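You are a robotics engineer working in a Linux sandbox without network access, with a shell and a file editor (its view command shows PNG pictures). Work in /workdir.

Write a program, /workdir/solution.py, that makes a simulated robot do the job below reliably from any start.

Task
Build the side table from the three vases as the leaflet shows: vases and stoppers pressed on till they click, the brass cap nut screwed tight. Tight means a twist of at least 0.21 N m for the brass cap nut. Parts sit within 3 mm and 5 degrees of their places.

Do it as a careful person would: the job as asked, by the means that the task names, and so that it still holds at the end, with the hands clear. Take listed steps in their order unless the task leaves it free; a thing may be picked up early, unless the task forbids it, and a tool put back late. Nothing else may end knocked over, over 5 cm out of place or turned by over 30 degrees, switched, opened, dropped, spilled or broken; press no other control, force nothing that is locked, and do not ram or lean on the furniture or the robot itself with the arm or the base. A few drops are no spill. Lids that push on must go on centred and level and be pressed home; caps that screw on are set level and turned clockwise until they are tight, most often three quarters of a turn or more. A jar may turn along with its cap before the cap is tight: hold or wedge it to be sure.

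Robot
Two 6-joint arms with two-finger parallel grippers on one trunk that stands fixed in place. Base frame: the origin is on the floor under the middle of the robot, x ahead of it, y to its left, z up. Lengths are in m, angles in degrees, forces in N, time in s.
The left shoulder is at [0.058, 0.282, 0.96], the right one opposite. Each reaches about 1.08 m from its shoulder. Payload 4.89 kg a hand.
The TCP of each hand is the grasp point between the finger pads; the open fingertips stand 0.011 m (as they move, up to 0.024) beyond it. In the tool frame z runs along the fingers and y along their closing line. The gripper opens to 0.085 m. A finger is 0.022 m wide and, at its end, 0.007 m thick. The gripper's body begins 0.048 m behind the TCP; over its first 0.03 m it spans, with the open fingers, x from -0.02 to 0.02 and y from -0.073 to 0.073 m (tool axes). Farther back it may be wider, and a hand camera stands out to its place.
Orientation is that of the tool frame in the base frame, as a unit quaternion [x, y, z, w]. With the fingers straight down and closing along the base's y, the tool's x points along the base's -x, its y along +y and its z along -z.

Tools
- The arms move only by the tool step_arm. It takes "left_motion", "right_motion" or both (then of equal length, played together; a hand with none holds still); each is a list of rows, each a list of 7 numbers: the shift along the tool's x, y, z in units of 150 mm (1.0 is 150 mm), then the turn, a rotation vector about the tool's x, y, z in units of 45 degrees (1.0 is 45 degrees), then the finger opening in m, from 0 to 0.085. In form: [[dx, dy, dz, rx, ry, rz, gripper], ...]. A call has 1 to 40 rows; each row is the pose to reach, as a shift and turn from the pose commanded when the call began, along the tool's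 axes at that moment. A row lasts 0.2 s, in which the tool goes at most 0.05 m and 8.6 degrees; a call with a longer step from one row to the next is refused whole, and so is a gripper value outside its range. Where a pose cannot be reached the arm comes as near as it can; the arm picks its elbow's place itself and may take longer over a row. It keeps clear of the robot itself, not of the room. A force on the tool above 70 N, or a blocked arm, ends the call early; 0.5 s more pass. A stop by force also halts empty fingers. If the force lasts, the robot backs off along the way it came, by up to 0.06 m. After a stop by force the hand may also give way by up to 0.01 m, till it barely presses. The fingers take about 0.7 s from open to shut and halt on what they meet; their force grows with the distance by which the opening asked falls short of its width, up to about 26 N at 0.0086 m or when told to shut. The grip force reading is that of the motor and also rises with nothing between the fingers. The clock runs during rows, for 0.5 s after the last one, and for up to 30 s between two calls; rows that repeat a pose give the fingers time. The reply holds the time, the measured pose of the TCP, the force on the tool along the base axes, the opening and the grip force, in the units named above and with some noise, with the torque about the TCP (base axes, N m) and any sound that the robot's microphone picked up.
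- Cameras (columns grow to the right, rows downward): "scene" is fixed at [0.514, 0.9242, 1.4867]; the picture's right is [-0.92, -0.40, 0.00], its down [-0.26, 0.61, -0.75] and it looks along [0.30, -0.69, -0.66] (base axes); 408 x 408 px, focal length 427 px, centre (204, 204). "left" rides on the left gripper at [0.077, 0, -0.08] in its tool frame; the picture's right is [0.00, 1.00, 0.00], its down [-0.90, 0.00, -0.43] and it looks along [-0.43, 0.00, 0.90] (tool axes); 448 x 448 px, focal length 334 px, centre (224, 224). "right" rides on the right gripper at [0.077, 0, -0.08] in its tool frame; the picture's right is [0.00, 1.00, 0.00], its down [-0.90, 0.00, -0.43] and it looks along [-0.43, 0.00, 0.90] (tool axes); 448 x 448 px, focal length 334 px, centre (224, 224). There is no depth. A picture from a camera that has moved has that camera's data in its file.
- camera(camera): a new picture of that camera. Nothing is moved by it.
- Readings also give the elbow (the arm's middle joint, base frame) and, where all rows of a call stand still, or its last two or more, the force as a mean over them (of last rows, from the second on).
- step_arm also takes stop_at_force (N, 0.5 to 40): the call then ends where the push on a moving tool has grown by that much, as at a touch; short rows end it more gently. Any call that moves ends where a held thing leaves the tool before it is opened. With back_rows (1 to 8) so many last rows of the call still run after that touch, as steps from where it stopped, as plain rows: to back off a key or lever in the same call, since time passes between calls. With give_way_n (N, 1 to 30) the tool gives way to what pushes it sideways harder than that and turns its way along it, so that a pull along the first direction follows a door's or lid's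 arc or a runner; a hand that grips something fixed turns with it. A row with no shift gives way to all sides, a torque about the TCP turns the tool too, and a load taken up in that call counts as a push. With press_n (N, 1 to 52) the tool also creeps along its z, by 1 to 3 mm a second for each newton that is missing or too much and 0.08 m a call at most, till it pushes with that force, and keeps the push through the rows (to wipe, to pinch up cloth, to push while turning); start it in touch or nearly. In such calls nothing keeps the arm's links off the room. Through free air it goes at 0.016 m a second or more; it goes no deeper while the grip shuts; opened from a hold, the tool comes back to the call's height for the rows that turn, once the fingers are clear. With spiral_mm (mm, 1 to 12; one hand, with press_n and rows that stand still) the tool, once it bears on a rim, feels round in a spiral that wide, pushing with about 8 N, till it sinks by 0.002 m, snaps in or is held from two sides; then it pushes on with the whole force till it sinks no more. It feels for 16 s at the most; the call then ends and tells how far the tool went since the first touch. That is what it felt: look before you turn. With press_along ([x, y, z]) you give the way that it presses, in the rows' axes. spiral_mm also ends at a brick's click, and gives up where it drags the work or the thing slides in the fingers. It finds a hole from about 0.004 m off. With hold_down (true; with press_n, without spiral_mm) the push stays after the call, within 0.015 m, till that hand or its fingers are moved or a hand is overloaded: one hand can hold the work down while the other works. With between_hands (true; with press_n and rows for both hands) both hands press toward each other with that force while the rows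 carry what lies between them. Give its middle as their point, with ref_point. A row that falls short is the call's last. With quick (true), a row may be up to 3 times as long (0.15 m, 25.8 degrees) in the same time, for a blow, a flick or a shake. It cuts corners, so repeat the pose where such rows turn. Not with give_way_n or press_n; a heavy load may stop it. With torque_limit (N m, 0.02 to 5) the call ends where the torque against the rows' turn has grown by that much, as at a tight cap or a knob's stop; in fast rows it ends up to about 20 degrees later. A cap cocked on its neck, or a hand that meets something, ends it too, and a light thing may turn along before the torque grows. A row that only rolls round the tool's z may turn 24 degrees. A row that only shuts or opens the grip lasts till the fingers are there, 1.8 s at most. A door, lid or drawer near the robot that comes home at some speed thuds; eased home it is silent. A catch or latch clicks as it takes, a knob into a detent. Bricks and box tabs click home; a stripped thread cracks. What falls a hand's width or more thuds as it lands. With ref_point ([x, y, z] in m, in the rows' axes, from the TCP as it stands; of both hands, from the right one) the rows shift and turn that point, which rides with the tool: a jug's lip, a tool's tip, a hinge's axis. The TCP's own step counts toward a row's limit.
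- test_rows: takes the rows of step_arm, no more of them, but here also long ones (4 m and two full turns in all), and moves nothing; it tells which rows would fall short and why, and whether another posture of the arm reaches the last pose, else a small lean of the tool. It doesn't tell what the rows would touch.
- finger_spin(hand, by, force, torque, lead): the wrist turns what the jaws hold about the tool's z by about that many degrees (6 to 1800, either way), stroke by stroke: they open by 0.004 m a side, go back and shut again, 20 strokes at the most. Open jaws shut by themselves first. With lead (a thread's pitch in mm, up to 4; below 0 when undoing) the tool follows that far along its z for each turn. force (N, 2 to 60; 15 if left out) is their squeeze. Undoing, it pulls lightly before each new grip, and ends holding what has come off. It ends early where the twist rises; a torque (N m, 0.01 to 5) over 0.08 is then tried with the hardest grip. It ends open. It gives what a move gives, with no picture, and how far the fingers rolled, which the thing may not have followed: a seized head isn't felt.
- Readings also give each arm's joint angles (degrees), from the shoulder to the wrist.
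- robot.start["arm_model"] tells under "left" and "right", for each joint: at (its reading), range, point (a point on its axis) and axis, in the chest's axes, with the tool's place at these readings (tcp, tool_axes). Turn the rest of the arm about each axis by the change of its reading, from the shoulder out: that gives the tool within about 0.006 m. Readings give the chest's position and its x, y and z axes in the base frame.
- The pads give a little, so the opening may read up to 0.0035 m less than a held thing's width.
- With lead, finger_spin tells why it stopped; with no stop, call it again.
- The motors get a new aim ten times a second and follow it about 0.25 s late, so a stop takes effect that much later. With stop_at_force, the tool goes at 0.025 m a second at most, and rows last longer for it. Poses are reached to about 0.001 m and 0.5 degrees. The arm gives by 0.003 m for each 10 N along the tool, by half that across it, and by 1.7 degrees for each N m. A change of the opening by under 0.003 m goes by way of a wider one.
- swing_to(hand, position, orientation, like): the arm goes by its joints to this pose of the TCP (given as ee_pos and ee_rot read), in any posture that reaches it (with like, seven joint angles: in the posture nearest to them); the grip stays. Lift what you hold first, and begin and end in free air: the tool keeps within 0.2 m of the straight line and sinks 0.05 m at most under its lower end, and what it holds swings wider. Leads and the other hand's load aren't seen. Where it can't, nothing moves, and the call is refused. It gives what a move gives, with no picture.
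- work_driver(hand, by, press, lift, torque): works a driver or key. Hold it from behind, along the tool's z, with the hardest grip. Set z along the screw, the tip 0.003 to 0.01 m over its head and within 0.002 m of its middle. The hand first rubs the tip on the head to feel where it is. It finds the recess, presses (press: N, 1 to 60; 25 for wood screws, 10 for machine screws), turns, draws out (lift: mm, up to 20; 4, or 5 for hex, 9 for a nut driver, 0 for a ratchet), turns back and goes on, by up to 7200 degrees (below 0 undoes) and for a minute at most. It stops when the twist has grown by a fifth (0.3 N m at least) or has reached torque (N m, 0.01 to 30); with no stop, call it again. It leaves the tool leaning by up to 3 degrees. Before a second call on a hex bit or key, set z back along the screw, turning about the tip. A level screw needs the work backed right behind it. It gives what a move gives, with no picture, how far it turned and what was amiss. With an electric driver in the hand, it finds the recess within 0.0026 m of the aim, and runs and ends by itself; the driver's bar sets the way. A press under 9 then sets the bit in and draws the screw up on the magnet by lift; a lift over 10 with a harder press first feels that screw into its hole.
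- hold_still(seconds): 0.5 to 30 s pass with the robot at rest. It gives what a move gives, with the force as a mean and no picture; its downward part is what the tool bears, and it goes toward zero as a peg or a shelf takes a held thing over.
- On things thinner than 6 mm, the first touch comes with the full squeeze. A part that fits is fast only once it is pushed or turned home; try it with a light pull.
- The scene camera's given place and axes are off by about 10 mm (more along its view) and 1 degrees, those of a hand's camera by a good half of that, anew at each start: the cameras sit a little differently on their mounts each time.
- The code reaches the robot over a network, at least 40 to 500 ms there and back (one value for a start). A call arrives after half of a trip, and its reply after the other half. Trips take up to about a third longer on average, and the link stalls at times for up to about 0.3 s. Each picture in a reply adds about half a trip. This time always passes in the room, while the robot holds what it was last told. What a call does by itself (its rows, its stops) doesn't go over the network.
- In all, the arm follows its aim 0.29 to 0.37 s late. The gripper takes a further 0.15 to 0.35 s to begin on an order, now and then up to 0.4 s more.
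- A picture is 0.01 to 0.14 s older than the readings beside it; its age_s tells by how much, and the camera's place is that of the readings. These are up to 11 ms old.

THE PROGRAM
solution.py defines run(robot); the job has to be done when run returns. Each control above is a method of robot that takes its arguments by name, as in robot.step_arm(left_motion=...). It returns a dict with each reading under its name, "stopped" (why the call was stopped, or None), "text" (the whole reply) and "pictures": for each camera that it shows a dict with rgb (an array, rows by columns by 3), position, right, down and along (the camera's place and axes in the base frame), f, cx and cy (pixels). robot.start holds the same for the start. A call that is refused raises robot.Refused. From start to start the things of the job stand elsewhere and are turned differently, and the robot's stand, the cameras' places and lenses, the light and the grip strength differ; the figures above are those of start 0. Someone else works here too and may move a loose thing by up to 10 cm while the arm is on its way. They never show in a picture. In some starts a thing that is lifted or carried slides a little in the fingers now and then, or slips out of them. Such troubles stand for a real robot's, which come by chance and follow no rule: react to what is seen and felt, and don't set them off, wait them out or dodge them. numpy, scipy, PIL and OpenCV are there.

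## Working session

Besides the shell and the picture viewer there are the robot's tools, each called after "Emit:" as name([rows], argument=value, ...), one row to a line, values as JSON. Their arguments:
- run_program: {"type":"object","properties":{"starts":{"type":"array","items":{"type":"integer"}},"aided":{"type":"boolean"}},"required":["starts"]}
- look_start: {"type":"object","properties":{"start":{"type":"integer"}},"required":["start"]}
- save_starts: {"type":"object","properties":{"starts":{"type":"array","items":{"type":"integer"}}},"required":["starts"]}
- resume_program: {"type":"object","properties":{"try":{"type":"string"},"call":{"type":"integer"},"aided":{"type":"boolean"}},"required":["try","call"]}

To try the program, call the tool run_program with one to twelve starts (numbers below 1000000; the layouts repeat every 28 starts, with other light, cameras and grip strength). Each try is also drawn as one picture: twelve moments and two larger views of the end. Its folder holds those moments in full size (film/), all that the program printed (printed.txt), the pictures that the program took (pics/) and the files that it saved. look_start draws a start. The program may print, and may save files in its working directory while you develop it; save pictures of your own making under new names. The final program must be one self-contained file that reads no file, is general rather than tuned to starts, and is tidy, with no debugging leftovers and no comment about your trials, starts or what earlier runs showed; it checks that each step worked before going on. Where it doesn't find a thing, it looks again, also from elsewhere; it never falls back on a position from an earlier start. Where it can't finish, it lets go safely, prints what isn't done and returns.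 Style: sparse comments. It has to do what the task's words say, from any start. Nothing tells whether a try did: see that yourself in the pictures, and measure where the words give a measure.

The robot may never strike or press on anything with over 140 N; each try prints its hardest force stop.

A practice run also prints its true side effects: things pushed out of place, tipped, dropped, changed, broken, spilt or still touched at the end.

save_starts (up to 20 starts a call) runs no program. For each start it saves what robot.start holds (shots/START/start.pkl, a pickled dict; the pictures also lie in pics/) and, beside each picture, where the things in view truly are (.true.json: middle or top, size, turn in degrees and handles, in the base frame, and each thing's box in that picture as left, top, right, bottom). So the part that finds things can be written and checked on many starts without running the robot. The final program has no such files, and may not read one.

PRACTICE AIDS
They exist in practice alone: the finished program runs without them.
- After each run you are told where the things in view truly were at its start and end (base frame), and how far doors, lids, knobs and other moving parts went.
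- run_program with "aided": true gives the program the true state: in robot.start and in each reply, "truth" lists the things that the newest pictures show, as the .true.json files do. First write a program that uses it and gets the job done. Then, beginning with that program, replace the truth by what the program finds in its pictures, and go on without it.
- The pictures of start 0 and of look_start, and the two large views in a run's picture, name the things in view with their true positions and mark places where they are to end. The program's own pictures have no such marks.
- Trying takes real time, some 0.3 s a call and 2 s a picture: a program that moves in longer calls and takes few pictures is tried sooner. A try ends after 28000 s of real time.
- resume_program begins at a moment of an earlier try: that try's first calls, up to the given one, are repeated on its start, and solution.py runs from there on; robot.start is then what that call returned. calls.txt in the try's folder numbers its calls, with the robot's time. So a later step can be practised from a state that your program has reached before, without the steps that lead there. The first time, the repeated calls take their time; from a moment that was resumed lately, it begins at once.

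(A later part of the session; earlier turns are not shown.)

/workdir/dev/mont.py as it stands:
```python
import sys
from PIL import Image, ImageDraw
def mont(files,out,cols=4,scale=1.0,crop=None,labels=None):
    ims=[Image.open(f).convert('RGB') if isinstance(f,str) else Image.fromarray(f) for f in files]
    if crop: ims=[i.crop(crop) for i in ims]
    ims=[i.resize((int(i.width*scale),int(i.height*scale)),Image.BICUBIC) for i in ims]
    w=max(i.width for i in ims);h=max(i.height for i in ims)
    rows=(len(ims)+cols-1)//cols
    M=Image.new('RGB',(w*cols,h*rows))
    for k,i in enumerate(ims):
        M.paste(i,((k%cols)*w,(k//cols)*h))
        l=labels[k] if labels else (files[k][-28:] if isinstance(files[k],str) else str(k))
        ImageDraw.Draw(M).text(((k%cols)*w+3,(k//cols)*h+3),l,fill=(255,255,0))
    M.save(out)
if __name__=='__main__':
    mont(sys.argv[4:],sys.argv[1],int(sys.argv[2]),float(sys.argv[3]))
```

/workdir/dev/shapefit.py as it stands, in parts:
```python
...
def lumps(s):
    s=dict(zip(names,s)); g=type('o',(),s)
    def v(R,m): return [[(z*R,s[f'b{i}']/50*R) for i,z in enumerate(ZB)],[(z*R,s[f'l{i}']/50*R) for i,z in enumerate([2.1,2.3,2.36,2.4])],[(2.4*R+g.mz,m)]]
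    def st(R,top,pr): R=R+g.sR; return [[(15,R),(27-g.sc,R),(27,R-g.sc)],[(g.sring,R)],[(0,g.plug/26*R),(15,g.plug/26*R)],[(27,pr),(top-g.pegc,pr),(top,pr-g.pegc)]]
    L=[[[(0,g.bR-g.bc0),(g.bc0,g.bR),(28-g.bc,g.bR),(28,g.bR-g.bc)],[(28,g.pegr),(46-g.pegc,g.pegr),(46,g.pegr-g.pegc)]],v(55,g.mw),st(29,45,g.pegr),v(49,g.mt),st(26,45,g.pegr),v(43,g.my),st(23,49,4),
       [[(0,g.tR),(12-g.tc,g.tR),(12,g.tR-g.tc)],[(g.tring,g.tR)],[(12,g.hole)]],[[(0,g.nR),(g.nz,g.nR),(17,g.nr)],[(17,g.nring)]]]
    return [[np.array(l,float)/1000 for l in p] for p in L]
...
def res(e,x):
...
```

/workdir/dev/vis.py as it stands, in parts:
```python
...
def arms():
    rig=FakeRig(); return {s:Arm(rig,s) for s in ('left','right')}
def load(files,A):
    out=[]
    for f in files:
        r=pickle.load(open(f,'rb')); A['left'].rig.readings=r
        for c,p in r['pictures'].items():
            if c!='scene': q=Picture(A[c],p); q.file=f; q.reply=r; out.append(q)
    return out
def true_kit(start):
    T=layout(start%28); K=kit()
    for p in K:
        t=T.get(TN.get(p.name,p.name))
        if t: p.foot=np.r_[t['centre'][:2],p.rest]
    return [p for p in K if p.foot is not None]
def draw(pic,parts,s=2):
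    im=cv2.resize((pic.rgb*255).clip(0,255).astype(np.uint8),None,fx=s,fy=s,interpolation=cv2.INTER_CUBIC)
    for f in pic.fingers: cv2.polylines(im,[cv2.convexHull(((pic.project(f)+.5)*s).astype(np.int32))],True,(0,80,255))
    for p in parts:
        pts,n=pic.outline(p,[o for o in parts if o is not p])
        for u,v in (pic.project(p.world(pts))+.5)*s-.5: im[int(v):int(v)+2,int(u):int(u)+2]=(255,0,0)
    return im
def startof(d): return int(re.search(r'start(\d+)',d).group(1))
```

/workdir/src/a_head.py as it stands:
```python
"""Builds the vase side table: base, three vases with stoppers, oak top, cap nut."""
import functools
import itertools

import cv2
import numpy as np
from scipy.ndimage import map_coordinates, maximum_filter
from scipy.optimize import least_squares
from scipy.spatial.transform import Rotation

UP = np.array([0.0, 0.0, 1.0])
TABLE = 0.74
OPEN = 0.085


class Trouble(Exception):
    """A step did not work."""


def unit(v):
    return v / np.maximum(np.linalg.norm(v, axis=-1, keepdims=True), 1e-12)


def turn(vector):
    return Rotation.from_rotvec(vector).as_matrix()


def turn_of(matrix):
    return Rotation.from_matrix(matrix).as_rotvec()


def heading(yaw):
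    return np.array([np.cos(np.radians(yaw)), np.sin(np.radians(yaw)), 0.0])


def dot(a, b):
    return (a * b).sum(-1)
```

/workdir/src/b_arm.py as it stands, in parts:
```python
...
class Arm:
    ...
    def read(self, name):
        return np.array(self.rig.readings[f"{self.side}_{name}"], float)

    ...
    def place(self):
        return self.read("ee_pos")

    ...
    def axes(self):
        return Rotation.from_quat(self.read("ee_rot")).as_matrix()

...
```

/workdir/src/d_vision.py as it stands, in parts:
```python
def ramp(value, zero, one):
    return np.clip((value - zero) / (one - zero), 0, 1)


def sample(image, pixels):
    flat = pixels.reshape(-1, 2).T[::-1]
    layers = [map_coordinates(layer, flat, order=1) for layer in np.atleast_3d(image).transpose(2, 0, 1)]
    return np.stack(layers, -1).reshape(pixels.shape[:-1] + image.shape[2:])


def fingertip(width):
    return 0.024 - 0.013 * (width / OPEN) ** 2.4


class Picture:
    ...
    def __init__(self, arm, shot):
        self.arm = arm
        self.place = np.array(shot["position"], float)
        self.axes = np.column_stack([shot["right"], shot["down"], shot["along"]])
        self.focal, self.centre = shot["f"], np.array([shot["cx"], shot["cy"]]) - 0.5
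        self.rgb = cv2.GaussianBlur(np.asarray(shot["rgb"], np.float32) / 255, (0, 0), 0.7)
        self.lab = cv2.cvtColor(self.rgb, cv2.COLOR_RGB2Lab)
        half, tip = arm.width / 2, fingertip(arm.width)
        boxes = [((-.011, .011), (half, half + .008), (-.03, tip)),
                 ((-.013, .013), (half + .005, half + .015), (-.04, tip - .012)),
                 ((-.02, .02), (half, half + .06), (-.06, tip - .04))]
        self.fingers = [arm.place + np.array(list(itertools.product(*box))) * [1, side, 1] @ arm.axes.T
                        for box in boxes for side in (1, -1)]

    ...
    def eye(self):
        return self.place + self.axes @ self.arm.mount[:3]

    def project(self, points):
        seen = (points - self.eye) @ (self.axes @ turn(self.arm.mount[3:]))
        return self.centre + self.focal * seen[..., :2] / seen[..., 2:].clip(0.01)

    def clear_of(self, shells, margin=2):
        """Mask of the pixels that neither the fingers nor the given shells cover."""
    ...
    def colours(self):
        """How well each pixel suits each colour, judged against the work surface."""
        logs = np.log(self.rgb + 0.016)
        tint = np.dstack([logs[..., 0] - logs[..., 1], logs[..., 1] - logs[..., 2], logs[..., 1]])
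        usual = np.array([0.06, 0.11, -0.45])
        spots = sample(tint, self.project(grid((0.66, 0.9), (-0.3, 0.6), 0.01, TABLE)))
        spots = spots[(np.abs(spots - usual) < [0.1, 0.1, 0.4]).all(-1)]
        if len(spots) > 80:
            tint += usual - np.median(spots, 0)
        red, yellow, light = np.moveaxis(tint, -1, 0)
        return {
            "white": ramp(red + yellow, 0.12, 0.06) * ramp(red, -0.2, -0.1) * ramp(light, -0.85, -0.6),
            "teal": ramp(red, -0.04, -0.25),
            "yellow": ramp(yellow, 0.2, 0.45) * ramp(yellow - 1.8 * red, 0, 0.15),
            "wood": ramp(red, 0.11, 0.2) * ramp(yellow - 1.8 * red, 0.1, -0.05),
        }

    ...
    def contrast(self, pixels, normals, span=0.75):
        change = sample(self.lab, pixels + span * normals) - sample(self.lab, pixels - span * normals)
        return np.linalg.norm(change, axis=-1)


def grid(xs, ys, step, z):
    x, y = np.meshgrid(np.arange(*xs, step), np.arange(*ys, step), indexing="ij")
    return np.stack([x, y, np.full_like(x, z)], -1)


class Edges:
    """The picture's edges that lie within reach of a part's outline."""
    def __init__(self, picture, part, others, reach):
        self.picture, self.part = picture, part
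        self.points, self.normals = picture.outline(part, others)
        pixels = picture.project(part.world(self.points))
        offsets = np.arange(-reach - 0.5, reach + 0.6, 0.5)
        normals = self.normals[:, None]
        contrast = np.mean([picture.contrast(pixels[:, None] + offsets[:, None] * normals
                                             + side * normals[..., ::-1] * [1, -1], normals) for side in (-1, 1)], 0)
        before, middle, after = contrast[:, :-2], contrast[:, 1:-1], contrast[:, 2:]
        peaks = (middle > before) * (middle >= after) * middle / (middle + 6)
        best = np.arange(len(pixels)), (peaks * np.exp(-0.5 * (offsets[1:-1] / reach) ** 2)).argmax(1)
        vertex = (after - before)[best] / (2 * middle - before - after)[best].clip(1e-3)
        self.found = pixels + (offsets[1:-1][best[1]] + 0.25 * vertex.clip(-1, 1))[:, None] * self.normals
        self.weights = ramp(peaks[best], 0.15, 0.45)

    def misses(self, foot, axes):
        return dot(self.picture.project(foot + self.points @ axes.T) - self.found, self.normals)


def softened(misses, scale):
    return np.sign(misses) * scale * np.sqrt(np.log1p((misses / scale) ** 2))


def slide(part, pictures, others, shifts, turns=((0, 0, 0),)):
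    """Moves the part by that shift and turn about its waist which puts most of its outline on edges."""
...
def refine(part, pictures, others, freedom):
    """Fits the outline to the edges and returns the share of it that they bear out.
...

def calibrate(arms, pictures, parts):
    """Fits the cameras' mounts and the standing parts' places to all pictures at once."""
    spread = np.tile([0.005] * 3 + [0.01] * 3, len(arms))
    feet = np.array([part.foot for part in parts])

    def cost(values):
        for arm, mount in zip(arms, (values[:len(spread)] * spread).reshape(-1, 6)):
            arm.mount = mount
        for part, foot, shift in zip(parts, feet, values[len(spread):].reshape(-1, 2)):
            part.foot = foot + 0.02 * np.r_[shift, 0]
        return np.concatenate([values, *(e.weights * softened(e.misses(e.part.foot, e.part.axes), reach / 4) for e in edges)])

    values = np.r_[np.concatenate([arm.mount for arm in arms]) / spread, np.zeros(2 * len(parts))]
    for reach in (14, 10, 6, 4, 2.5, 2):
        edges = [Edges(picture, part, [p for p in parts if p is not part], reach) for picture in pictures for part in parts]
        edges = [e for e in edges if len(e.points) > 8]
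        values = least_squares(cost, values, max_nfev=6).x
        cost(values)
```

```bash
cd /workdir && python3 - <<'E'
s=open('src/d_vision.py').read()
s=s.replace("self.lab = cv2.cvtColor(self.rgb, cv2.COLOR_RGB2Lab)","self.tones = self.rgb @ np.float32([[33, 70, 35], [33, -70, 35], [33, 0, -70]])")
s=s.replace("self.lab","self.tones")
open('src/d_vision.py','w').write(s)
s=open('dev/shapefit.py').read()
s=s.replace("[[(0,g.tR),(12-g.tc,g.tR),(12,g.tR-g.tc)],[(g.tring,g.tR)]","[[(0,125-g.tc),(g.tc,125),(10,125),(12,123)],[(g.tring,g.tR)]").replace("(28-g.bc,g.bR),(28,g.bR-g.bc)","(g.bring,g.bR),(28,g.bR-g.bc)")
s+='''
for (A,P,K,F),ee,v in list(zip(runs,E,x[ns:].reshape(-1,30))):
    print(v[12:].round(1))
for (A,P,K,F),ee in list(zip(runs,E))[1:3]:
  for q in P:
    ax=q.axes.copy()
    def f(w):
        q.axes=ax@turn(np.radians(w)); return np.concatenate([res(e,x)[e.weights>.5] for e in ee if e.picture is q])
    a=np.median(np.abs(f(np.zeros(3)))); o=least_squares(f,np.zeros(3),loss='cauchy',f_scale=.5,diff_step=1e-3); print(q.arm.side[0],o.x,round(a,2),np.median(np.abs(o.fun)).round(2),end=' | ')
  print()
'''
open('dev/shapefit.py','w').write(s)
E
time python3 dev/shapefit.py
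```

```text
6 9929.386999350267
4 4768.279163895529
3 3521.1265123957996
2 2297.5704631688586
2 2278.7501566687647
2 2275.437151354857
{'b0': 0.502, 'b1': 0.632, 'b2': 0.773, 'b3': 0.903, 'b4': 0.98, 'b5': 0.988, 'b6': 0.959, 'b7': 0.879, 'b8': 0.726, 'b9': 0.527, 'l0': 0.267, 'l1': 0.442, 'l2': 0.497, 'l3': 0.489, 'mw': 18.105, 'mt': 16.32, 'my': 14.459, 'mz': 0.263, 'bc': 4.663, 'bc0': 1.977, 'bR': 104.758, 'bring': 20.634, 'tc': 2.524, 'tR': 125.084, 'tring': 10.328, 'hole': 4.7, 'sc': 0.5, 'sR': -0.371, 'sring': 26.002, 'plug': 11.604, 'pegr': 4.81, 'pegc': 1.969, 'nR': 15.533, 'nz': 14.064, 'nr': 13.0, 'nring': 13.265, 'fs': -0.816, 'k1': 0.154}
[ 1.64  7.76  1.41 -0.25  0.35 -0.73  5.16  0.19 12.    0.01 -0.31 -0.22] 0.97 [0.22 0.33 0.2  0.17 0.2  0.26 0.44 0.27 0.26 0.26 0.32 0.2 ]
[ 1.06  0.05 -4.27 -0.57  0.01 -0.12  0.53  1.33 10.25  0.09 -0.16  0.37] 1.14 [0.25 0.19 0.16 0.19 0.21 0.19 0.31 0.19 0.22 0.26 0.23 0.38 0.23 0.29 0.61 0.48]
[-1.26  1.29 10.9  -0.16 -0.03  0.22 -0.31 -1.36 -4.54  0.4  -0.58 -0.01] 0.87 [0.27 0.15 0.12 0.31 0.19 0.1  0.23 0.14 0.2  0.22 0.21 0.32 0.33 0.27 0.31 0.4 ]
[-4.75  2.63 -5.11  0.14  0.32 -0.45  6.   -2.86  0.57  0.45 -0.14 -0.24] 0.96 [0.3  0.24 0.29 0.15 0.27 0.3  0.24 0.22 0.18 0.3  0.23 0.39 0.26 0.26 0.31 0.39]
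base [(4020, -0.03, 0.19), (217, 0.03, 0.39)]
white vase [(1543, 0.08, 0.29), (675, 0.01, 0.2), (473, -0.04, 0.2)]
white stopper [(292, -0.13, 0.24), (1111, 0.22, 0.26), (9, -0.52, 0.55), (115, -0.02, 0.22)]
teal vase [(1246, -0.09, 0.34), (526, -0.04, 0.24), (377, -0.07, 0.19)]
teal stopper [(175, -0.42, 0.46), (712, 0.03, 0.19), (7, 0.34, 0.34), (90, 0.03, 0.17)]
yellow vase [(1263, -0.16, 0.37), (573, -0.18, 0.3), (385, -0.05, 0.21)]
yellow stopper [(147, -0.55, 0.61), (787, -0.19, 0.24), (15, -0.3, 0.38), (105, -0.33, 0.42)]
oak top [(635, -0.02, 0.15), (1714, 0.02, 0.27)]
cap nut [(402, -0.06, 0.26), (545, 0.1, 0.46)]
[ 1.   0.2  0.3  0.4  0.8  0.6  0.4  0.2  0.2 -0.2  0.4 -0.4  0.4  0.1  0.7  0.1  0.1  0. ]
[ 0.3  0.4  0.4 -0.   0.4 -0.4  0.5 -0.  -0.   0.1 -0.1 -0.2  0.4  0.1  1.1  0.4  0.4 -0.1]
[ 0.   0.2  0.4  0.7  0.   0.8  0.1  0.6  0.5  0.6 -0.1 -0.1  0.3  0.9 -0.6  0.4 -0.2  0.4]
[-0.3 -0.5  0.2 -0.6  0.1 -0.3  0.1 -0.1 -0.3 -0.6 -0.4 -0.6  0.2 -0.2 -1.  -0.5 -0.2 -0.1]
r [ 0.02 -0.   -0.04] 0.25 0.25 | l [0.03 0.02 0.03] 0.19 0.11 | l [-0.01 -0.    0.14] 0.16 0.13 | r [0.02 0.01 0.  ] 0.19 0.19 | l [-0.03 -0.03 -0.03] 0.21 0.18 | l [-0.02  0.03  0.01] 0.19 0.13 | l [-0.05  0.02  0.03] 0.31 0.22 | l [-0.02  0.01 -0.06] 0.19 0.18 | l [ 0.02 -0.02 -0.03] 0.22 0.18 | r [-0.02  0.01  0.04] 0.26 0.25 | r [ 0.   -0.03 -0.  ] 0.23 0.22 | r [0.02 0.03 0.07] 0.38 0.28 | r [-0.    0.01  0.04] 0.23 0.25 | r [ 0.01  0.02 -0.04] 0.29 0.28 | r [-0.07 -0.13  0.07] 0.61 0.21 | r [-0.07 -0.02 -0.13] 0.48 0.35 | 
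r [-0.01 -0.01 -0.04] 0.27 0.27 | l [-0.01 -0.03  0.01] 0.15 0.1 | l [-0.02 -0.    0.04] 0.12 0.12 | r [-0.02 -0.03 -0.07] 0.31 0.21 | l [0.01 0.04 0.02] 0.19 0.19 | l [ 0.   -0.01  0.01] 0.1 0.11 | l [ 0.01 -0.    0.07] 0.23 0.21 | l [-0.   -0.01 -0.07] 0.14 0.16 | l [ 0.01  0.   -0.06] 0.2 0.21 | r [0.01 0.01 0.01] 0.22 0.21 | r [-0.01 -0.02 -0.01] 0.21 0.2 | r [-0.02 -0.02 -0.05] 0.32 0.25 | r [ 0.    0.04 -0.02] 0.33 0.27 | r [-0.02  0.02  0.04] 0.27 0.24 | r [ 0.03 -0.01 -0.04] 0.31 0.24 | r [ 0.04 -0.    0.04] 0.4 0.31 | 
real	0m59.724s
user	1m9.983s
sys	0m0.396s
```

```bash
cd /workdir && cat > src/c_parts.py <<'E'
def revolved(profile, count):
    """Points on the rings of a profile of (height, radius) pairs."""
    angles = np.linspace(0, 2 * np.pi, count, endpoint=False)
    return np.array([(r * np.cos(a), r * np.sin(a), z) for z, r in profile for a in angles])


class Part:
    """A turned part, made of convex lumps and sharp rings given as (height, radius) pairs in mm.

    It is gripped at the height waist, where it is girth wide. It goes sink deep into the
    part below, carries the next one at the height seat, and waits rest above the work surface.
    """

    def __init__(self, name, colour, lumps, seat, waist=0, girth=0, sink=0, rest=0):
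        self.name, self.colour = name, colour
        self.seat, self.waist, self.girth, self.sink = np.array([seat, waist, girth, sink]) / 1000
        self.rest = TABLE + rest / 1000
        self.lumps = [np.array(lump, float) / 1000 for lump in lumps]
        self.shells = [revolved(lump, 72) for lump in self.lumps]
        self.radius, self.belly = max((r, z) for z, r in self.lumps[0])
        self.foot, self.axes = None, np.eye(3)

    def world(self, points):
        return self.foot + points @ self.axes.T

    def place_for(self, part):
        return self.world((self.seat - part.sink) * UP)

    def join(self, part):
        self.lumps += [lump + [self.seat - part.sink, 0] for lump in part.lumps]
        self.shells = [revolved(lump, 72) for lump in self.lumps]
        self.seat += part.seat - part.sink


def vase(colour, radius):
    body = [(0, .5), (.12, .635), (.28, .773), (.5, .903), (.75, .98), (1, .988), (1.2, .96),
            (1.45, .879), (1.68, .726), (1.85, .527)]
    lip = [(2.25, .42), (2.34, .497), (2.4, .487)]
    lumps = [radius * np.array(body), radius * np.array(lip), [(2.4 * radius, .305 * radius + 1.35)]]
    return Part(f"{colour} vase", colour, lumps, 2.4 * radius, waist=2.34 * radius, girth=1.01 * radius)


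def stopper(colour, radius, peg):
    lumps = [[(15, radius - .6), (26.5, radius - .4)], [(26, radius - .4)], peg]
    return Part(f"{colour} stopper", colour, lumps, 27, waist=23, girth=2 * radius, sink=15)


def kit():
    """The parts in the leaflet's order."""
    peg, stud = [(27, 4.8), (43, 4.8), (45, 3)], [(27, 3.8), (47, 3.8), (49, 2.5)]
    base = [[(0, 103), (2, 104.8), (21, 104.8), (28, 100.1)], [(z + 1, r) for z, r in peg]]
    top = [[(0, 122.5), (2.5, 125), (10, 125), (12, 123)], [(10.3, 125)], [(12, 4.7)]]
    nut = [[(0, 15.5), (14, 15.5), (17, 13)], [(17, 13.2)]]
    return [
        Part("base", "wood", base, 28),
        vase("white", 55), stopper("white", 29, peg),
        vase("teal", 49), stopper("teal", 26, peg),
        vase("yellow", 43), stopper("yellow", 23, stud),
        Part("oak top", "wood", top, 12, waist=6, girth=12, rest=50),
        Part("cap nut", "yellow", nut, 17, waist=11.5, girth=31.5),
    ]


E
python3 - <<'E'
s=open('src/d_vision.py').read()
a=s.index("def sample("); b=s.index("def fingertip")
s=s[:a]+'''def sample(image, pixels):
    shape = pixels.shape[:-1] + image.shape[2:]
    if not pixels.size:
        return np.zeros(shape)
    places = pixels.reshape(len(pixels), -1, 2).astype(np.float32)
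    return cv2.remap(image, places, None, cv2.INTER_LINEAR, borderMode=cv2.BORDER_REPLICATE).reshape(shape)


'''+s[b:]
s=s.replace("""        spots = sample(tint, self.project(grid((0.66, 0.9), (-0.3, 0.6), 0.01, TABLE)))
""","""        pixels = self.project(grid((0.66, 0.9), (-0.3, 0.6), 0.01, TABLE))
        spots = sample(tint, pixels)[sample(self.clear_of([]), pixels) > 0.5]
""")
a=s.index("def calibrate(")
s=s[:a]+'''def likeness(part, picture, others, feet):
    """How well the colours suit the part standing at these places, and the share of it in view."""
    clear = picture.clear_of([thing.world(shell) for thing in others for shell in thing.shells])
    colour = picture.colours[part.colour] * clear
    inside, outside = (picture.project(feet[..., None, :] + revolved([(part.belly, k * part.radius) for k in rings], 12))
                       for rings in ((0.6, 0.85), (1.3,)))
    shown = sample(clear, inside).mean(-1)
    return (sample(colour, inside).mean(-1) - 0.7 * sample(colour, outside).mean(-1)) / np.maximum(shown, 0.5), shown


def spot(part, picture, others, within):
    """Fits a standing part near its supposed place; returns how sure the match is, 0 to 1."""
    step = 1.5 * np.linalg.norm(part.world(part.seat * UP) - picture.eye) / picture.focal
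    slide(part, [picture], others, grid((-within, within), (-within, within), step, 0))
    support = refine(part, [picture], others, 0.01 * np.eye(6)[:2])
    return support * ramp(likeness(part, picture, others, part.foot)[0], 0, 0.4)


def search(part, pictures, others):
    """Looks for a standing part all over the work surface; tells whether it was found."""
    feet = grid((0.5, 1.2), (-0.55, 0.75), max(part.radius / 8, 0.005), part.rest)
    guesses = []
    for picture in pictures:
        score = likeness(part, picture, others, feet)[0]
        for _ in range(3):
            foot = feet.reshape(-1, 3)[score.argmax()]
            if score.max() > 0.25 and all(np.linalg.norm(foot - guess) > 0.012 for guess in guesses):
                guesses.append(foot)
            score[np.linalg.norm(feet - foot, axis=-1) < 1.5 * part.radius] = 0
    best, last = (SURE, None), part.foot
    part.axes = np.eye(3)
    for guess in guesses:
        fits = []
        for picture in pictures:
            part.foot = guess
            if likeness(part, picture, others, guess)[1] > 0.45:
                fits.append((spot(part, picture, others, 0.025), part.foot))
        if fits:
            scores = [score for score, _ in fits]
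            score = (max(scores) + sum(scores) / (len(scores) + 0.3)) / 2
            if score > best[0]:
                best = score, fits[np.argmax(scores)][1]
            note(part.name, guess, scores)  # DEV
    part.foot = last if best[1] is None else best[1]
    return best[1] is not None


def calibrate(arms, pictures, parts):
    """Fits the cameras' mounts and the standing parts' places to all pictures at once."""
    spread = np.tile([0.005] * 3 + [0.01] * 3, len(arms))
    feet = [part.foot for part in parts]
    sightings, edges = [], []
    for picture, (part, foot) in itertools.product(pictures, zip(parts, feet)):
        others = [other for other in parts if other is not part]
        if likeness(part, picture, others, foot)[1] > 0.3 and spot(part, picture, others, 0.03) > SURE:
            sightings.append((picture, part, others))
            edges.append(Edges(picture, part, others, 2))
        part.foot = foot

    def cost(values):
        for arm, mount in zip(arms, (values[:len(spread)] * spread).reshape(-1, 6)):
            arm.mount = mount
        for part, foot, shift in zip(parts, feet, values[len(spread):].reshape(-1, 2)):
            part.foot = foot + 0.02 * np.r_[shift, 0]
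        return np.concatenate([values, *(e.weights * softened(e.misses(e.part.foot, e.part.axes), scale) for e in edges)])

    values = np.zeros(len(spread) + 2 * len(parts))
    for scale in (4, 1, 0.5):
        values = least_squares(cost, values, max_nfev=12).x
        misfit = np.median(np.abs(cost(values)))
        edges = [Edges(*sighting, 2.5) for sighting in sightings]
    return misfit


'''
open('src/d_vision.py','w').write(s)
s=open('src/a_head.py').read()
s=s.replace("from scipy.ndimage import map_coordinates, maximum_filter\n","").replace("OPEN = 0.085\n","OPEN = 0.085\nSURE = 0.55\n")
open('src/a_head.py','w').write(s)
E
echo "def note(*a): pass" >> dev/vis.py
cat > dev/build.sh <<'E'
#!/bin/bash
# build.sh [dev]  -> solution.py   (lines ending in '# DEV' are dropped from the final)
cd /workdir
if [ "$1" = dev ]; then cat src/*.py $2 dev/probe.py > solution.py; else cat src/*.py | grep -v '# DEV$' > solution.py; fi
python3 -m py_compile solution.py; wc -l solution.py
E
cat > /tmp/t.py <<'E'
exec(open('dev/vis.py').read())
log=[]
def note(n,g,s): log.append((n,g,s))
for d in sorted(glob.glob('runs/01[457]_*')):
    A=arms(); P=load(sorted(glob.glob(d+'/shot*.pkl')),A); T={p.name:p.foot for p in true_kit(startof(d))}; t=time.time()
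    K=kit(); found=[]; log.clear()
    for p in sorted(K,key=lambda p:-p.radius):
        if search(p,P[:4],found): found.append(p)
    sc=lambda s:(max(s)+sum(s)/(len(s)+.3))/2
    print(d,round(time.time()-t),len(found),'err',max(np.linalg.norm(p.foot-T[p.name]) for p in found).round(3),'true',np.array([max([sc(s) for n,g,s in log if n==p.name and np.linalg.norm(g-T[n])<.04]+[0]) for p in K]),'false',np.array([max([sc(s) for n,g,s in log if n==p.name and np.linalg.norm(g-T[n])>.05]+[0]) for p in K]))
    if '017' in d:
        m=calibrate(list(A.values()),[P[i] for i in (0,1,2,3,4,5,6,9,10,11)],found); print('   ',round(m,2),round(time.time()-t),*[a.mount*([1000]*3+[57.3]*3) for a in A.values()],np.abs([p.foot-T[p.name] for p in found]).max()*1000)
E
python3 /tmp/t.py
```

```text
runs/014_start0 5 9 err 0.016 true [0.86 0.74 0.86 0.75 0.88 0.82 0.9  0.86 0.92] false [0.2  0.3  0.33 0.14 0.   0.17 0.36 0.79 0.18]
runs/015_start104 5 8 err 0.018 true [0.64 0.78 0.91 0.66 0.9  0.74 0.53 0.81 0.86] false [0.47 0.4  0.39 0.15 0.28 0.67 0.38 0.34 0.32]
runs/015_start127 4 9 err 0.007 true [0.95 0.85 0.93 0.8  0.93 0.81 0.84 0.88 0.84] false [0.13 0.4  0.39 0.29 0.07 0.34 0.3  0.23 0.37]
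runs/015_start143 5 9 err 0.009 true [0.66 0.78 0.86 0.77 0.83 0.78 0.91 0.57 0.92] false [0.3  0.36 0.33 0.14 0.   0.43 0.4  0.29 0.47]
runs/015_start192 5 8 err 0.008 true [0.7  0.76 0.94 0.72 0.79 0.88 0.86 0.46 0.89] false [0.44 0.39 0.44 0.31 0.   0.11 0.27 0.25 0.  ]
runs/015_start28 4 8 err 0.012 true [0.83 0.84 0.93 0.7  0.91 0.86 0.62 0.46 0.9 ] false [0.38 0.35 0.51 0.18 0.13 0.12 0.33 0.35 0.12]
runs/015_start41 5 8 err 0.007 true [0.83 0.85 0.69 0.79 0.92 0.75 0.9  0.4  0.82] false [0.21 0.43 0.37 0.15 0.17 0.71 0.23 0.29 0.33]
runs/015_start74 4 9 err 0.012 true [0.8  0.79 0.91 0.8  0.87 0.86 0.92 0.67 0.82] false [0.11 0.32 0.24 0.14 0.   0.44 0.37 0.32 0.34]
runs/015_start93 4 9 err 0.006 true [0.84 0.78 0.92 0.72 0.84 0.67 0.74 0.63 0.86] false [0.38 0.39 0.51 0.21 0.23 0.47 0.26 0.26 0.33]
runs/017_start143 5 9 err 0.009 true [0.66 0.78 0.86 0.75 0.83 0.78 0.91 0.57 0.92] false [0.3  0.36 0.44 0.13 0.   0.4  0.34 0.31 0.45]
    0.19 7 [ 1.02  0.02 -4.44 -0.56  0.02 -0.2 ] [ 0.94  0.55  9.46  0.01 -0.22  0.44] 1.236439242069176
runs/017_start16 4 9 err 0.01 true [0.81 0.8  0.9  0.76 0.86 0.77 0.93 0.69 0.82] false [0.26 0.36 0.49 0.1  0.12 0.14 0.33 0.28 0.12]
    0.2 7 [-1.82  1.38 10.42 -0.13  0.03  0.14] [-0.66 -1.7  -5.    0.35 -0.56 -0.04] 1.1993410266462057
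runs/017_start74 4 9 err 0.012 true [0.79 0.79 0.91 0.8  0.84 0.88 0.92 0.66 0.82] false [0.11 0.31 0.22 0.17 0.   0.43 0.36 0.32 0.35]
    0.24 6 [-4.68  1.65 -4.72  0.    0.29 -0.48] [ 6.27 -2.52  0.34  0.48 -0.16 -0.26] 2.1056722346926016
```

```bash
cd /workdir && python3 - <<'E'
s=open('src/d_vision.py').read()
s=s.replace("""        self.weights = ramp(peaks[best], 0.15, 0.45)
""","""        askew = picture.contrast(self.found, self.normals[:, ::-1] * [1, -1]) / middle[best].clip(0.1)
        self.weights = ramp(peaks[best], 0.15, 0.45) * ramp(askew, 0.8, 0.4)
""")
s=s.replace("""    support = refine(part, [picture], others, 0.01 * np.eye(6)[:2])
""","""    slack = 0.0005 if picture.arm.mount.any() else 0.01
    support = refine(part, [picture], others, np.diag([0.01, 0.01, slack / 2, slack, slack, 0])[:5])
""")
s=s.replace("""    part.axes = np.eye(3)
    for guess in guesses:""","""    for guess in guesses:""").replace("            part.foot = guess\n","            part.stand(guess)\n").replace("note(part.name, guess, scores)","note(part.name, fits[np.argmax(scores)][1], scores)")
s=s.replace("    part.foot = last if best[1] is None else best[1]\n","    part.stand(last if best[1] is None else best[1])\n").replace("        part.foot = foot\n\n","        part.stand(foot)\n\n")
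open('src/d_vision.py','w').write(s)
s=open('src/c_parts.py').read()
s=s.replace("""        self.foot, self.axes = None, np.eye(3)
""","""        self.stand(np.zeros(3))

    def stand(self, place):
        self.foot, self.axes = np.r_[place[:2], self.rest], np.eye(3)
""")
open('src/c_parts.py','w').write(s)
E
cat >> /tmp/t.py <<'E'
    for n,g,s in log:
        if np.linalg.norm(g-T[n])>.05 and sc(s)>.42: print('   F',n,g,np.array(s))
    if 'start104' in d: mont([draw(q,found,1) for q in P[:4]],'view/a.png',4)
E
python3 /tmp/t.py
```

```text
runs/014_start0 5 9 err 0.01 true [0.95 0.87 0.94 0.83 0.9  0.86 0.91 0.88 0.89] false [0.14 0.21 0.24 0.1  0.09 0.07 0.33 0.39 0.15]
runs/015_start104 5 9 err 0.017 true [0.94 0.85 0.93 0.81 0.9  0.78 0.7  0.92 0.86] false [0.31 0.26 0.28 0.07 0.18 0.67 0.29 0.34 0.25]
   F yellow vase [0.76 0.69 0.74] [0.75]
runs/015_start127 5 9 err 0.006 true [0.95 0.85 0.93 0.81 0.92 0.82 0.84 0.88 0.85] false [0.12 0.31 0.34 0.28 0.04 0.33 0.27 0.23 0.25]
runs/015_start143 5 9 err 0.006 true [0.92 0.88 0.93 0.84 0.88 0.81 0.92 0.92 0.91] false [0.25 0.28 0.28 0.12 0.   0.36 0.34 0.26 0.26]
runs/015_start192 5 9 err 0.006 true [0.95 0.85 0.93 0.82 0.81 0.91 0.89 0.88 0.89] false [0.2  0.3  0.46 0.29 0.   0.09 0.3  0.25 0.04]
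   F white stopper [0.63 0.03 0.74] [0.07 0.62]
runs/015_start28 5 9 err 0.012 true [0.95 0.89 0.94 0.8  0.9  0.91 0.73 0.88 0.89] false [0.13 0.34 0.38 0.11 0.08 0.08 0.34 0.35 0.11]
runs/015_start41 5 9 err 0.009 true [0.95 0.85 0.69 0.78 0.91 0.83 0.9  0.88 0.82] false [0.19 0.31 0.28 0.08 0.12 0.7  0.21 0.28 0.2 ]
   F yellow vase [0.77 0.71 0.74] [0.8]
runs/015_start74 4 9 err 0.01 true [0.94 0.77 0.9  0.83 0.83 0.88 0.92 0.88 0.83] false [0.09 0.2  0.22 0.12 0.   0.38 0.36 0.3  0.33]
runs/015_start93 5 9 err 0.006 true [0.95 0.86 0.93 0.77 0.84 0.85 0.74 0.9  0.87] false [0.32 0.25 0.35 0.1  0.15 0.41 0.23 0.27 0.18]
runs/017_start143 5 9 err 0.005 true [0.92 0.88 0.93 0.84 0.88 0.81 0.92 0.92 0.91] false [0.25 0.28 0.35 0.13 0.   0.37 0.32 0.28 0.27]
    0.19 8 [ 1.06 -0.16 -4.44 -0.59  0.02 -0.17] [ 0.99  0.6   9.79  0.01 -0.22  0.42] 1.1217606645118616
runs/017_start16 4 9 err 0.011 true [0.95 0.9  0.92 0.74 0.85 0.87 0.93 0.92 0.82] false [0.29 0.23 0.34 0.1  0.07 0.09 0.32 0.29 0.11]
    0.19 8 [-1.75  1.29 10.46 -0.15  0.02  0.16] [-0.69 -1.69 -5.01  0.35 -0.56 -0.06] 1.0701159120639452
runs/017_start74 4 9 err 0.01 true [0.94 0.77 0.9  0.83 0.84 0.89 0.92 0.88 0.82] false [0.09 0.2  0.21 0.12 0.   0.39 0.34 0.28 0.32]
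    0.23 7 [-5.54  3.09 -5.64  0.18  0.38 -0.53] [ 6.08 -2.54  0.3   0.48 -0.14 -0.3 ] 1.8290334247824669
```

View /workdir/view/a.png

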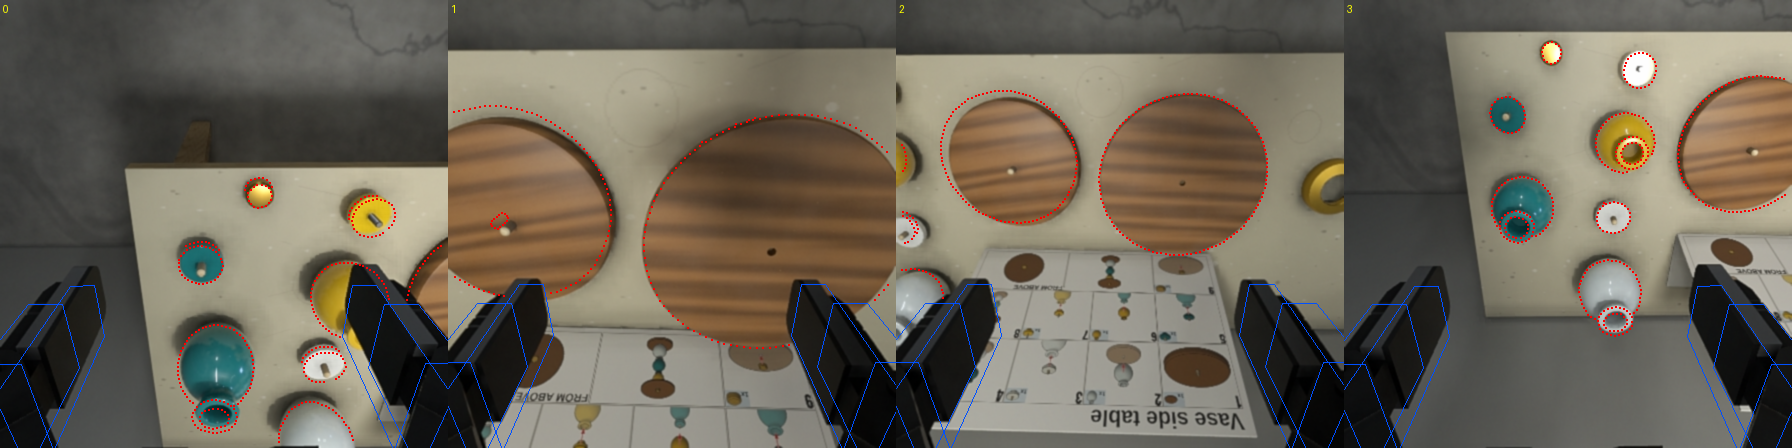

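```bash
cd /workdir && cat > /tmp/u.py <<'E'
exec(open('dev/vis.py').read())
for d in sorted(glob.glob('runs/017_*')):
    A=arms(); P=load(sorted(glob.glob(d+'/shot*.pkl')),A); K=true_kit(startof(d)); F=np.array([p.foot for p in K]); AA=list(A.values())
    calibrate(AA,P,K); E=[e for e in (Edges(q,p,[o for o in K if o is not p],2) for q in P for p in K) if len(e.points)>8]
    for q in P: q.f0=q.focal; q.c0=q.centre
    for e in E: e.f0=e.found
    x0=np.r_[AA[0].mount*1000,AA[1].mount*1000,((np.array([p.foot for p in K])-F)[:,:2]*1000).ravel(),np.zeros(11)]
    print(d,P[0].focal,P[1].focal)
    for nm,free in [('none',[]),('f',[0,1]),('c',[2,3,4,5]),('k',[6,7]),('tbl',[8,9,10])]:
        m=np.zeros(11); m[free]=1
        def f(x):
            y=x[30:]*m
            for i,a in enumerate(AA): a.mount=x[6*i:6*i+6]/1000
            for q in P: i=AA.index(q.arm); q.focal=q.f0+y[i]; q.centre=q.c0+y[2+2*i:4+2*i]
            for e in E: q=e.picture; u=(e.f0-q.centre)/q.focal; e.found=q.centre+q.focal*u*(1+y[6+AA.index(q.arm)]/100*dot(u,u))[:,None]
            for p,ff,v in zip(K,F,x[12:30].reshape(-1,2)): p.foot=ff+np.r_[v,y[8]+y[9]*(ff[0]-.8)+y[10]*(ff[1]-.1)]/1000
            return np.concatenate([x[30:]*.01]+[e.weights*softened(e.misses(e.part.foot,e.part.axes),.5) for e in E])
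        o=least_squares(f,x0,max_nfev=15); print('  ',nm,round(2*o.cost),o.x[30:][free],'rms',np.sqrt((o.x[12:30]**2).mean()).round(2),'base',o.x[12:14],'top',o.x[26:28])
E
python3 /tmp/u.py; python3 - <<'E'
import pickle,numpy as np
from scipy.spatial.transform import Rotation as R
v=[]
for s in range(28):
    r=pickle.load(open(f'/workdir/shots/{s}/start.pkl','rb'))
    for c in('left','right'):
        p=r['pictures'][c]; M=R.from_quat(r[c+'_ee_rot']).as_matrix(); v.append([p['f'],*(p['position']-np.array(r[c+'_ee_pos']))@M,*np.array(p['along'])@M,*r[c+'_ee_pos'],*r[c+'_ee_rot'],p['rgb'].shape[0]])
np.set_printoptions(suppress=True,precision=3,linewidth=200);v=np.array(v)
for k in (0,1): print(v[k::2].min(0));print(v[k::2].max(0))
E
```

```text
runs/017_start143 334.5 334.5
   none 539 [] rms 0.45 base [0.3  0.42] top [1.13 0.36]
   f 536 [-0.2  -0.71] rms 0.46 base [0.32 0.43] top [1.16 0.37]
   c 530 [-0.61  1.07  0.46  0.65] rms 0.45 base [0.23 0.38] top [1.28 0.36]
   k 538 [0.15 0.2 ] rms 0.45 base [0.31 0.42] top [1.14 0.37]
   tbl 537 [-0.1   0.54 -0.28] rms 0.47 base [0.37 0.42] top [1.25 0.38]
runs/017_start16 334.5 334.5
   none 535 [] rms 0.61 base [-0.    0.23] top [-0.81  0.37]
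   f 533 [ 0.11 -0.46] rms 0.61 base [-0.01  0.24] top [-0.82  0.38]
   c 532 [ 0.04 -0.57  0.11  0.52] rms 0.61 base [0.04 0.23] top [-0.83  0.4 ]
   k 535 [-0.    0.02] rms 0.61 base [-0.    0.23] top [-0.81  0.37]
   tbl 532 [0.1  1.27 0.09] rms 0.6 base [-0.07  0.22] top [-0.91  0.34]
runs/017_start74 334.5 334.5
   none 536 [] rms 0.54 base [-0.4  -0.55] top [-1.35 -0.67]
   f 527 [-0.16 -1.27] rms 0.54 base [-0.38 -0.49] top [-1.34 -0.66]
   c 534 [ 0.41 -0.76  0.08  0.19] rms 0.55 base [-0.36 -0.53] top [-1.43 -0.66]
   k 526 [-0.29  0.65] rms 0.54 base [-0.38 -0.53] top [-1.41 -0.67]
   tbl 522 [-0.17 -1.15 -1.13] rms 0.48 base [-0.11 -0.57] top [-0.89 -0.59]
[334.5     0.076  -0.001  -0.08   -0.432  -0.002   0.902   0.491   0.135   0.985   0.      1.      0.      0.    448.   ]
[334.5     0.078   0.001  -0.079  -0.428   0.002   0.904   0.703   0.438   1.089   0.      1.      0.      0.    448.   ]
[334.5     0.076  -0.     -0.08   -0.432  -0.002   0.902   0.509  -0.429   0.988   0.      1.     -0.002   0.    448.   ]
[334.5     0.077   0.     -0.08   -0.429   0.002   0.903   0.706  -0.132   1.091   0.      1.      0.      0.001 448.   ]
```

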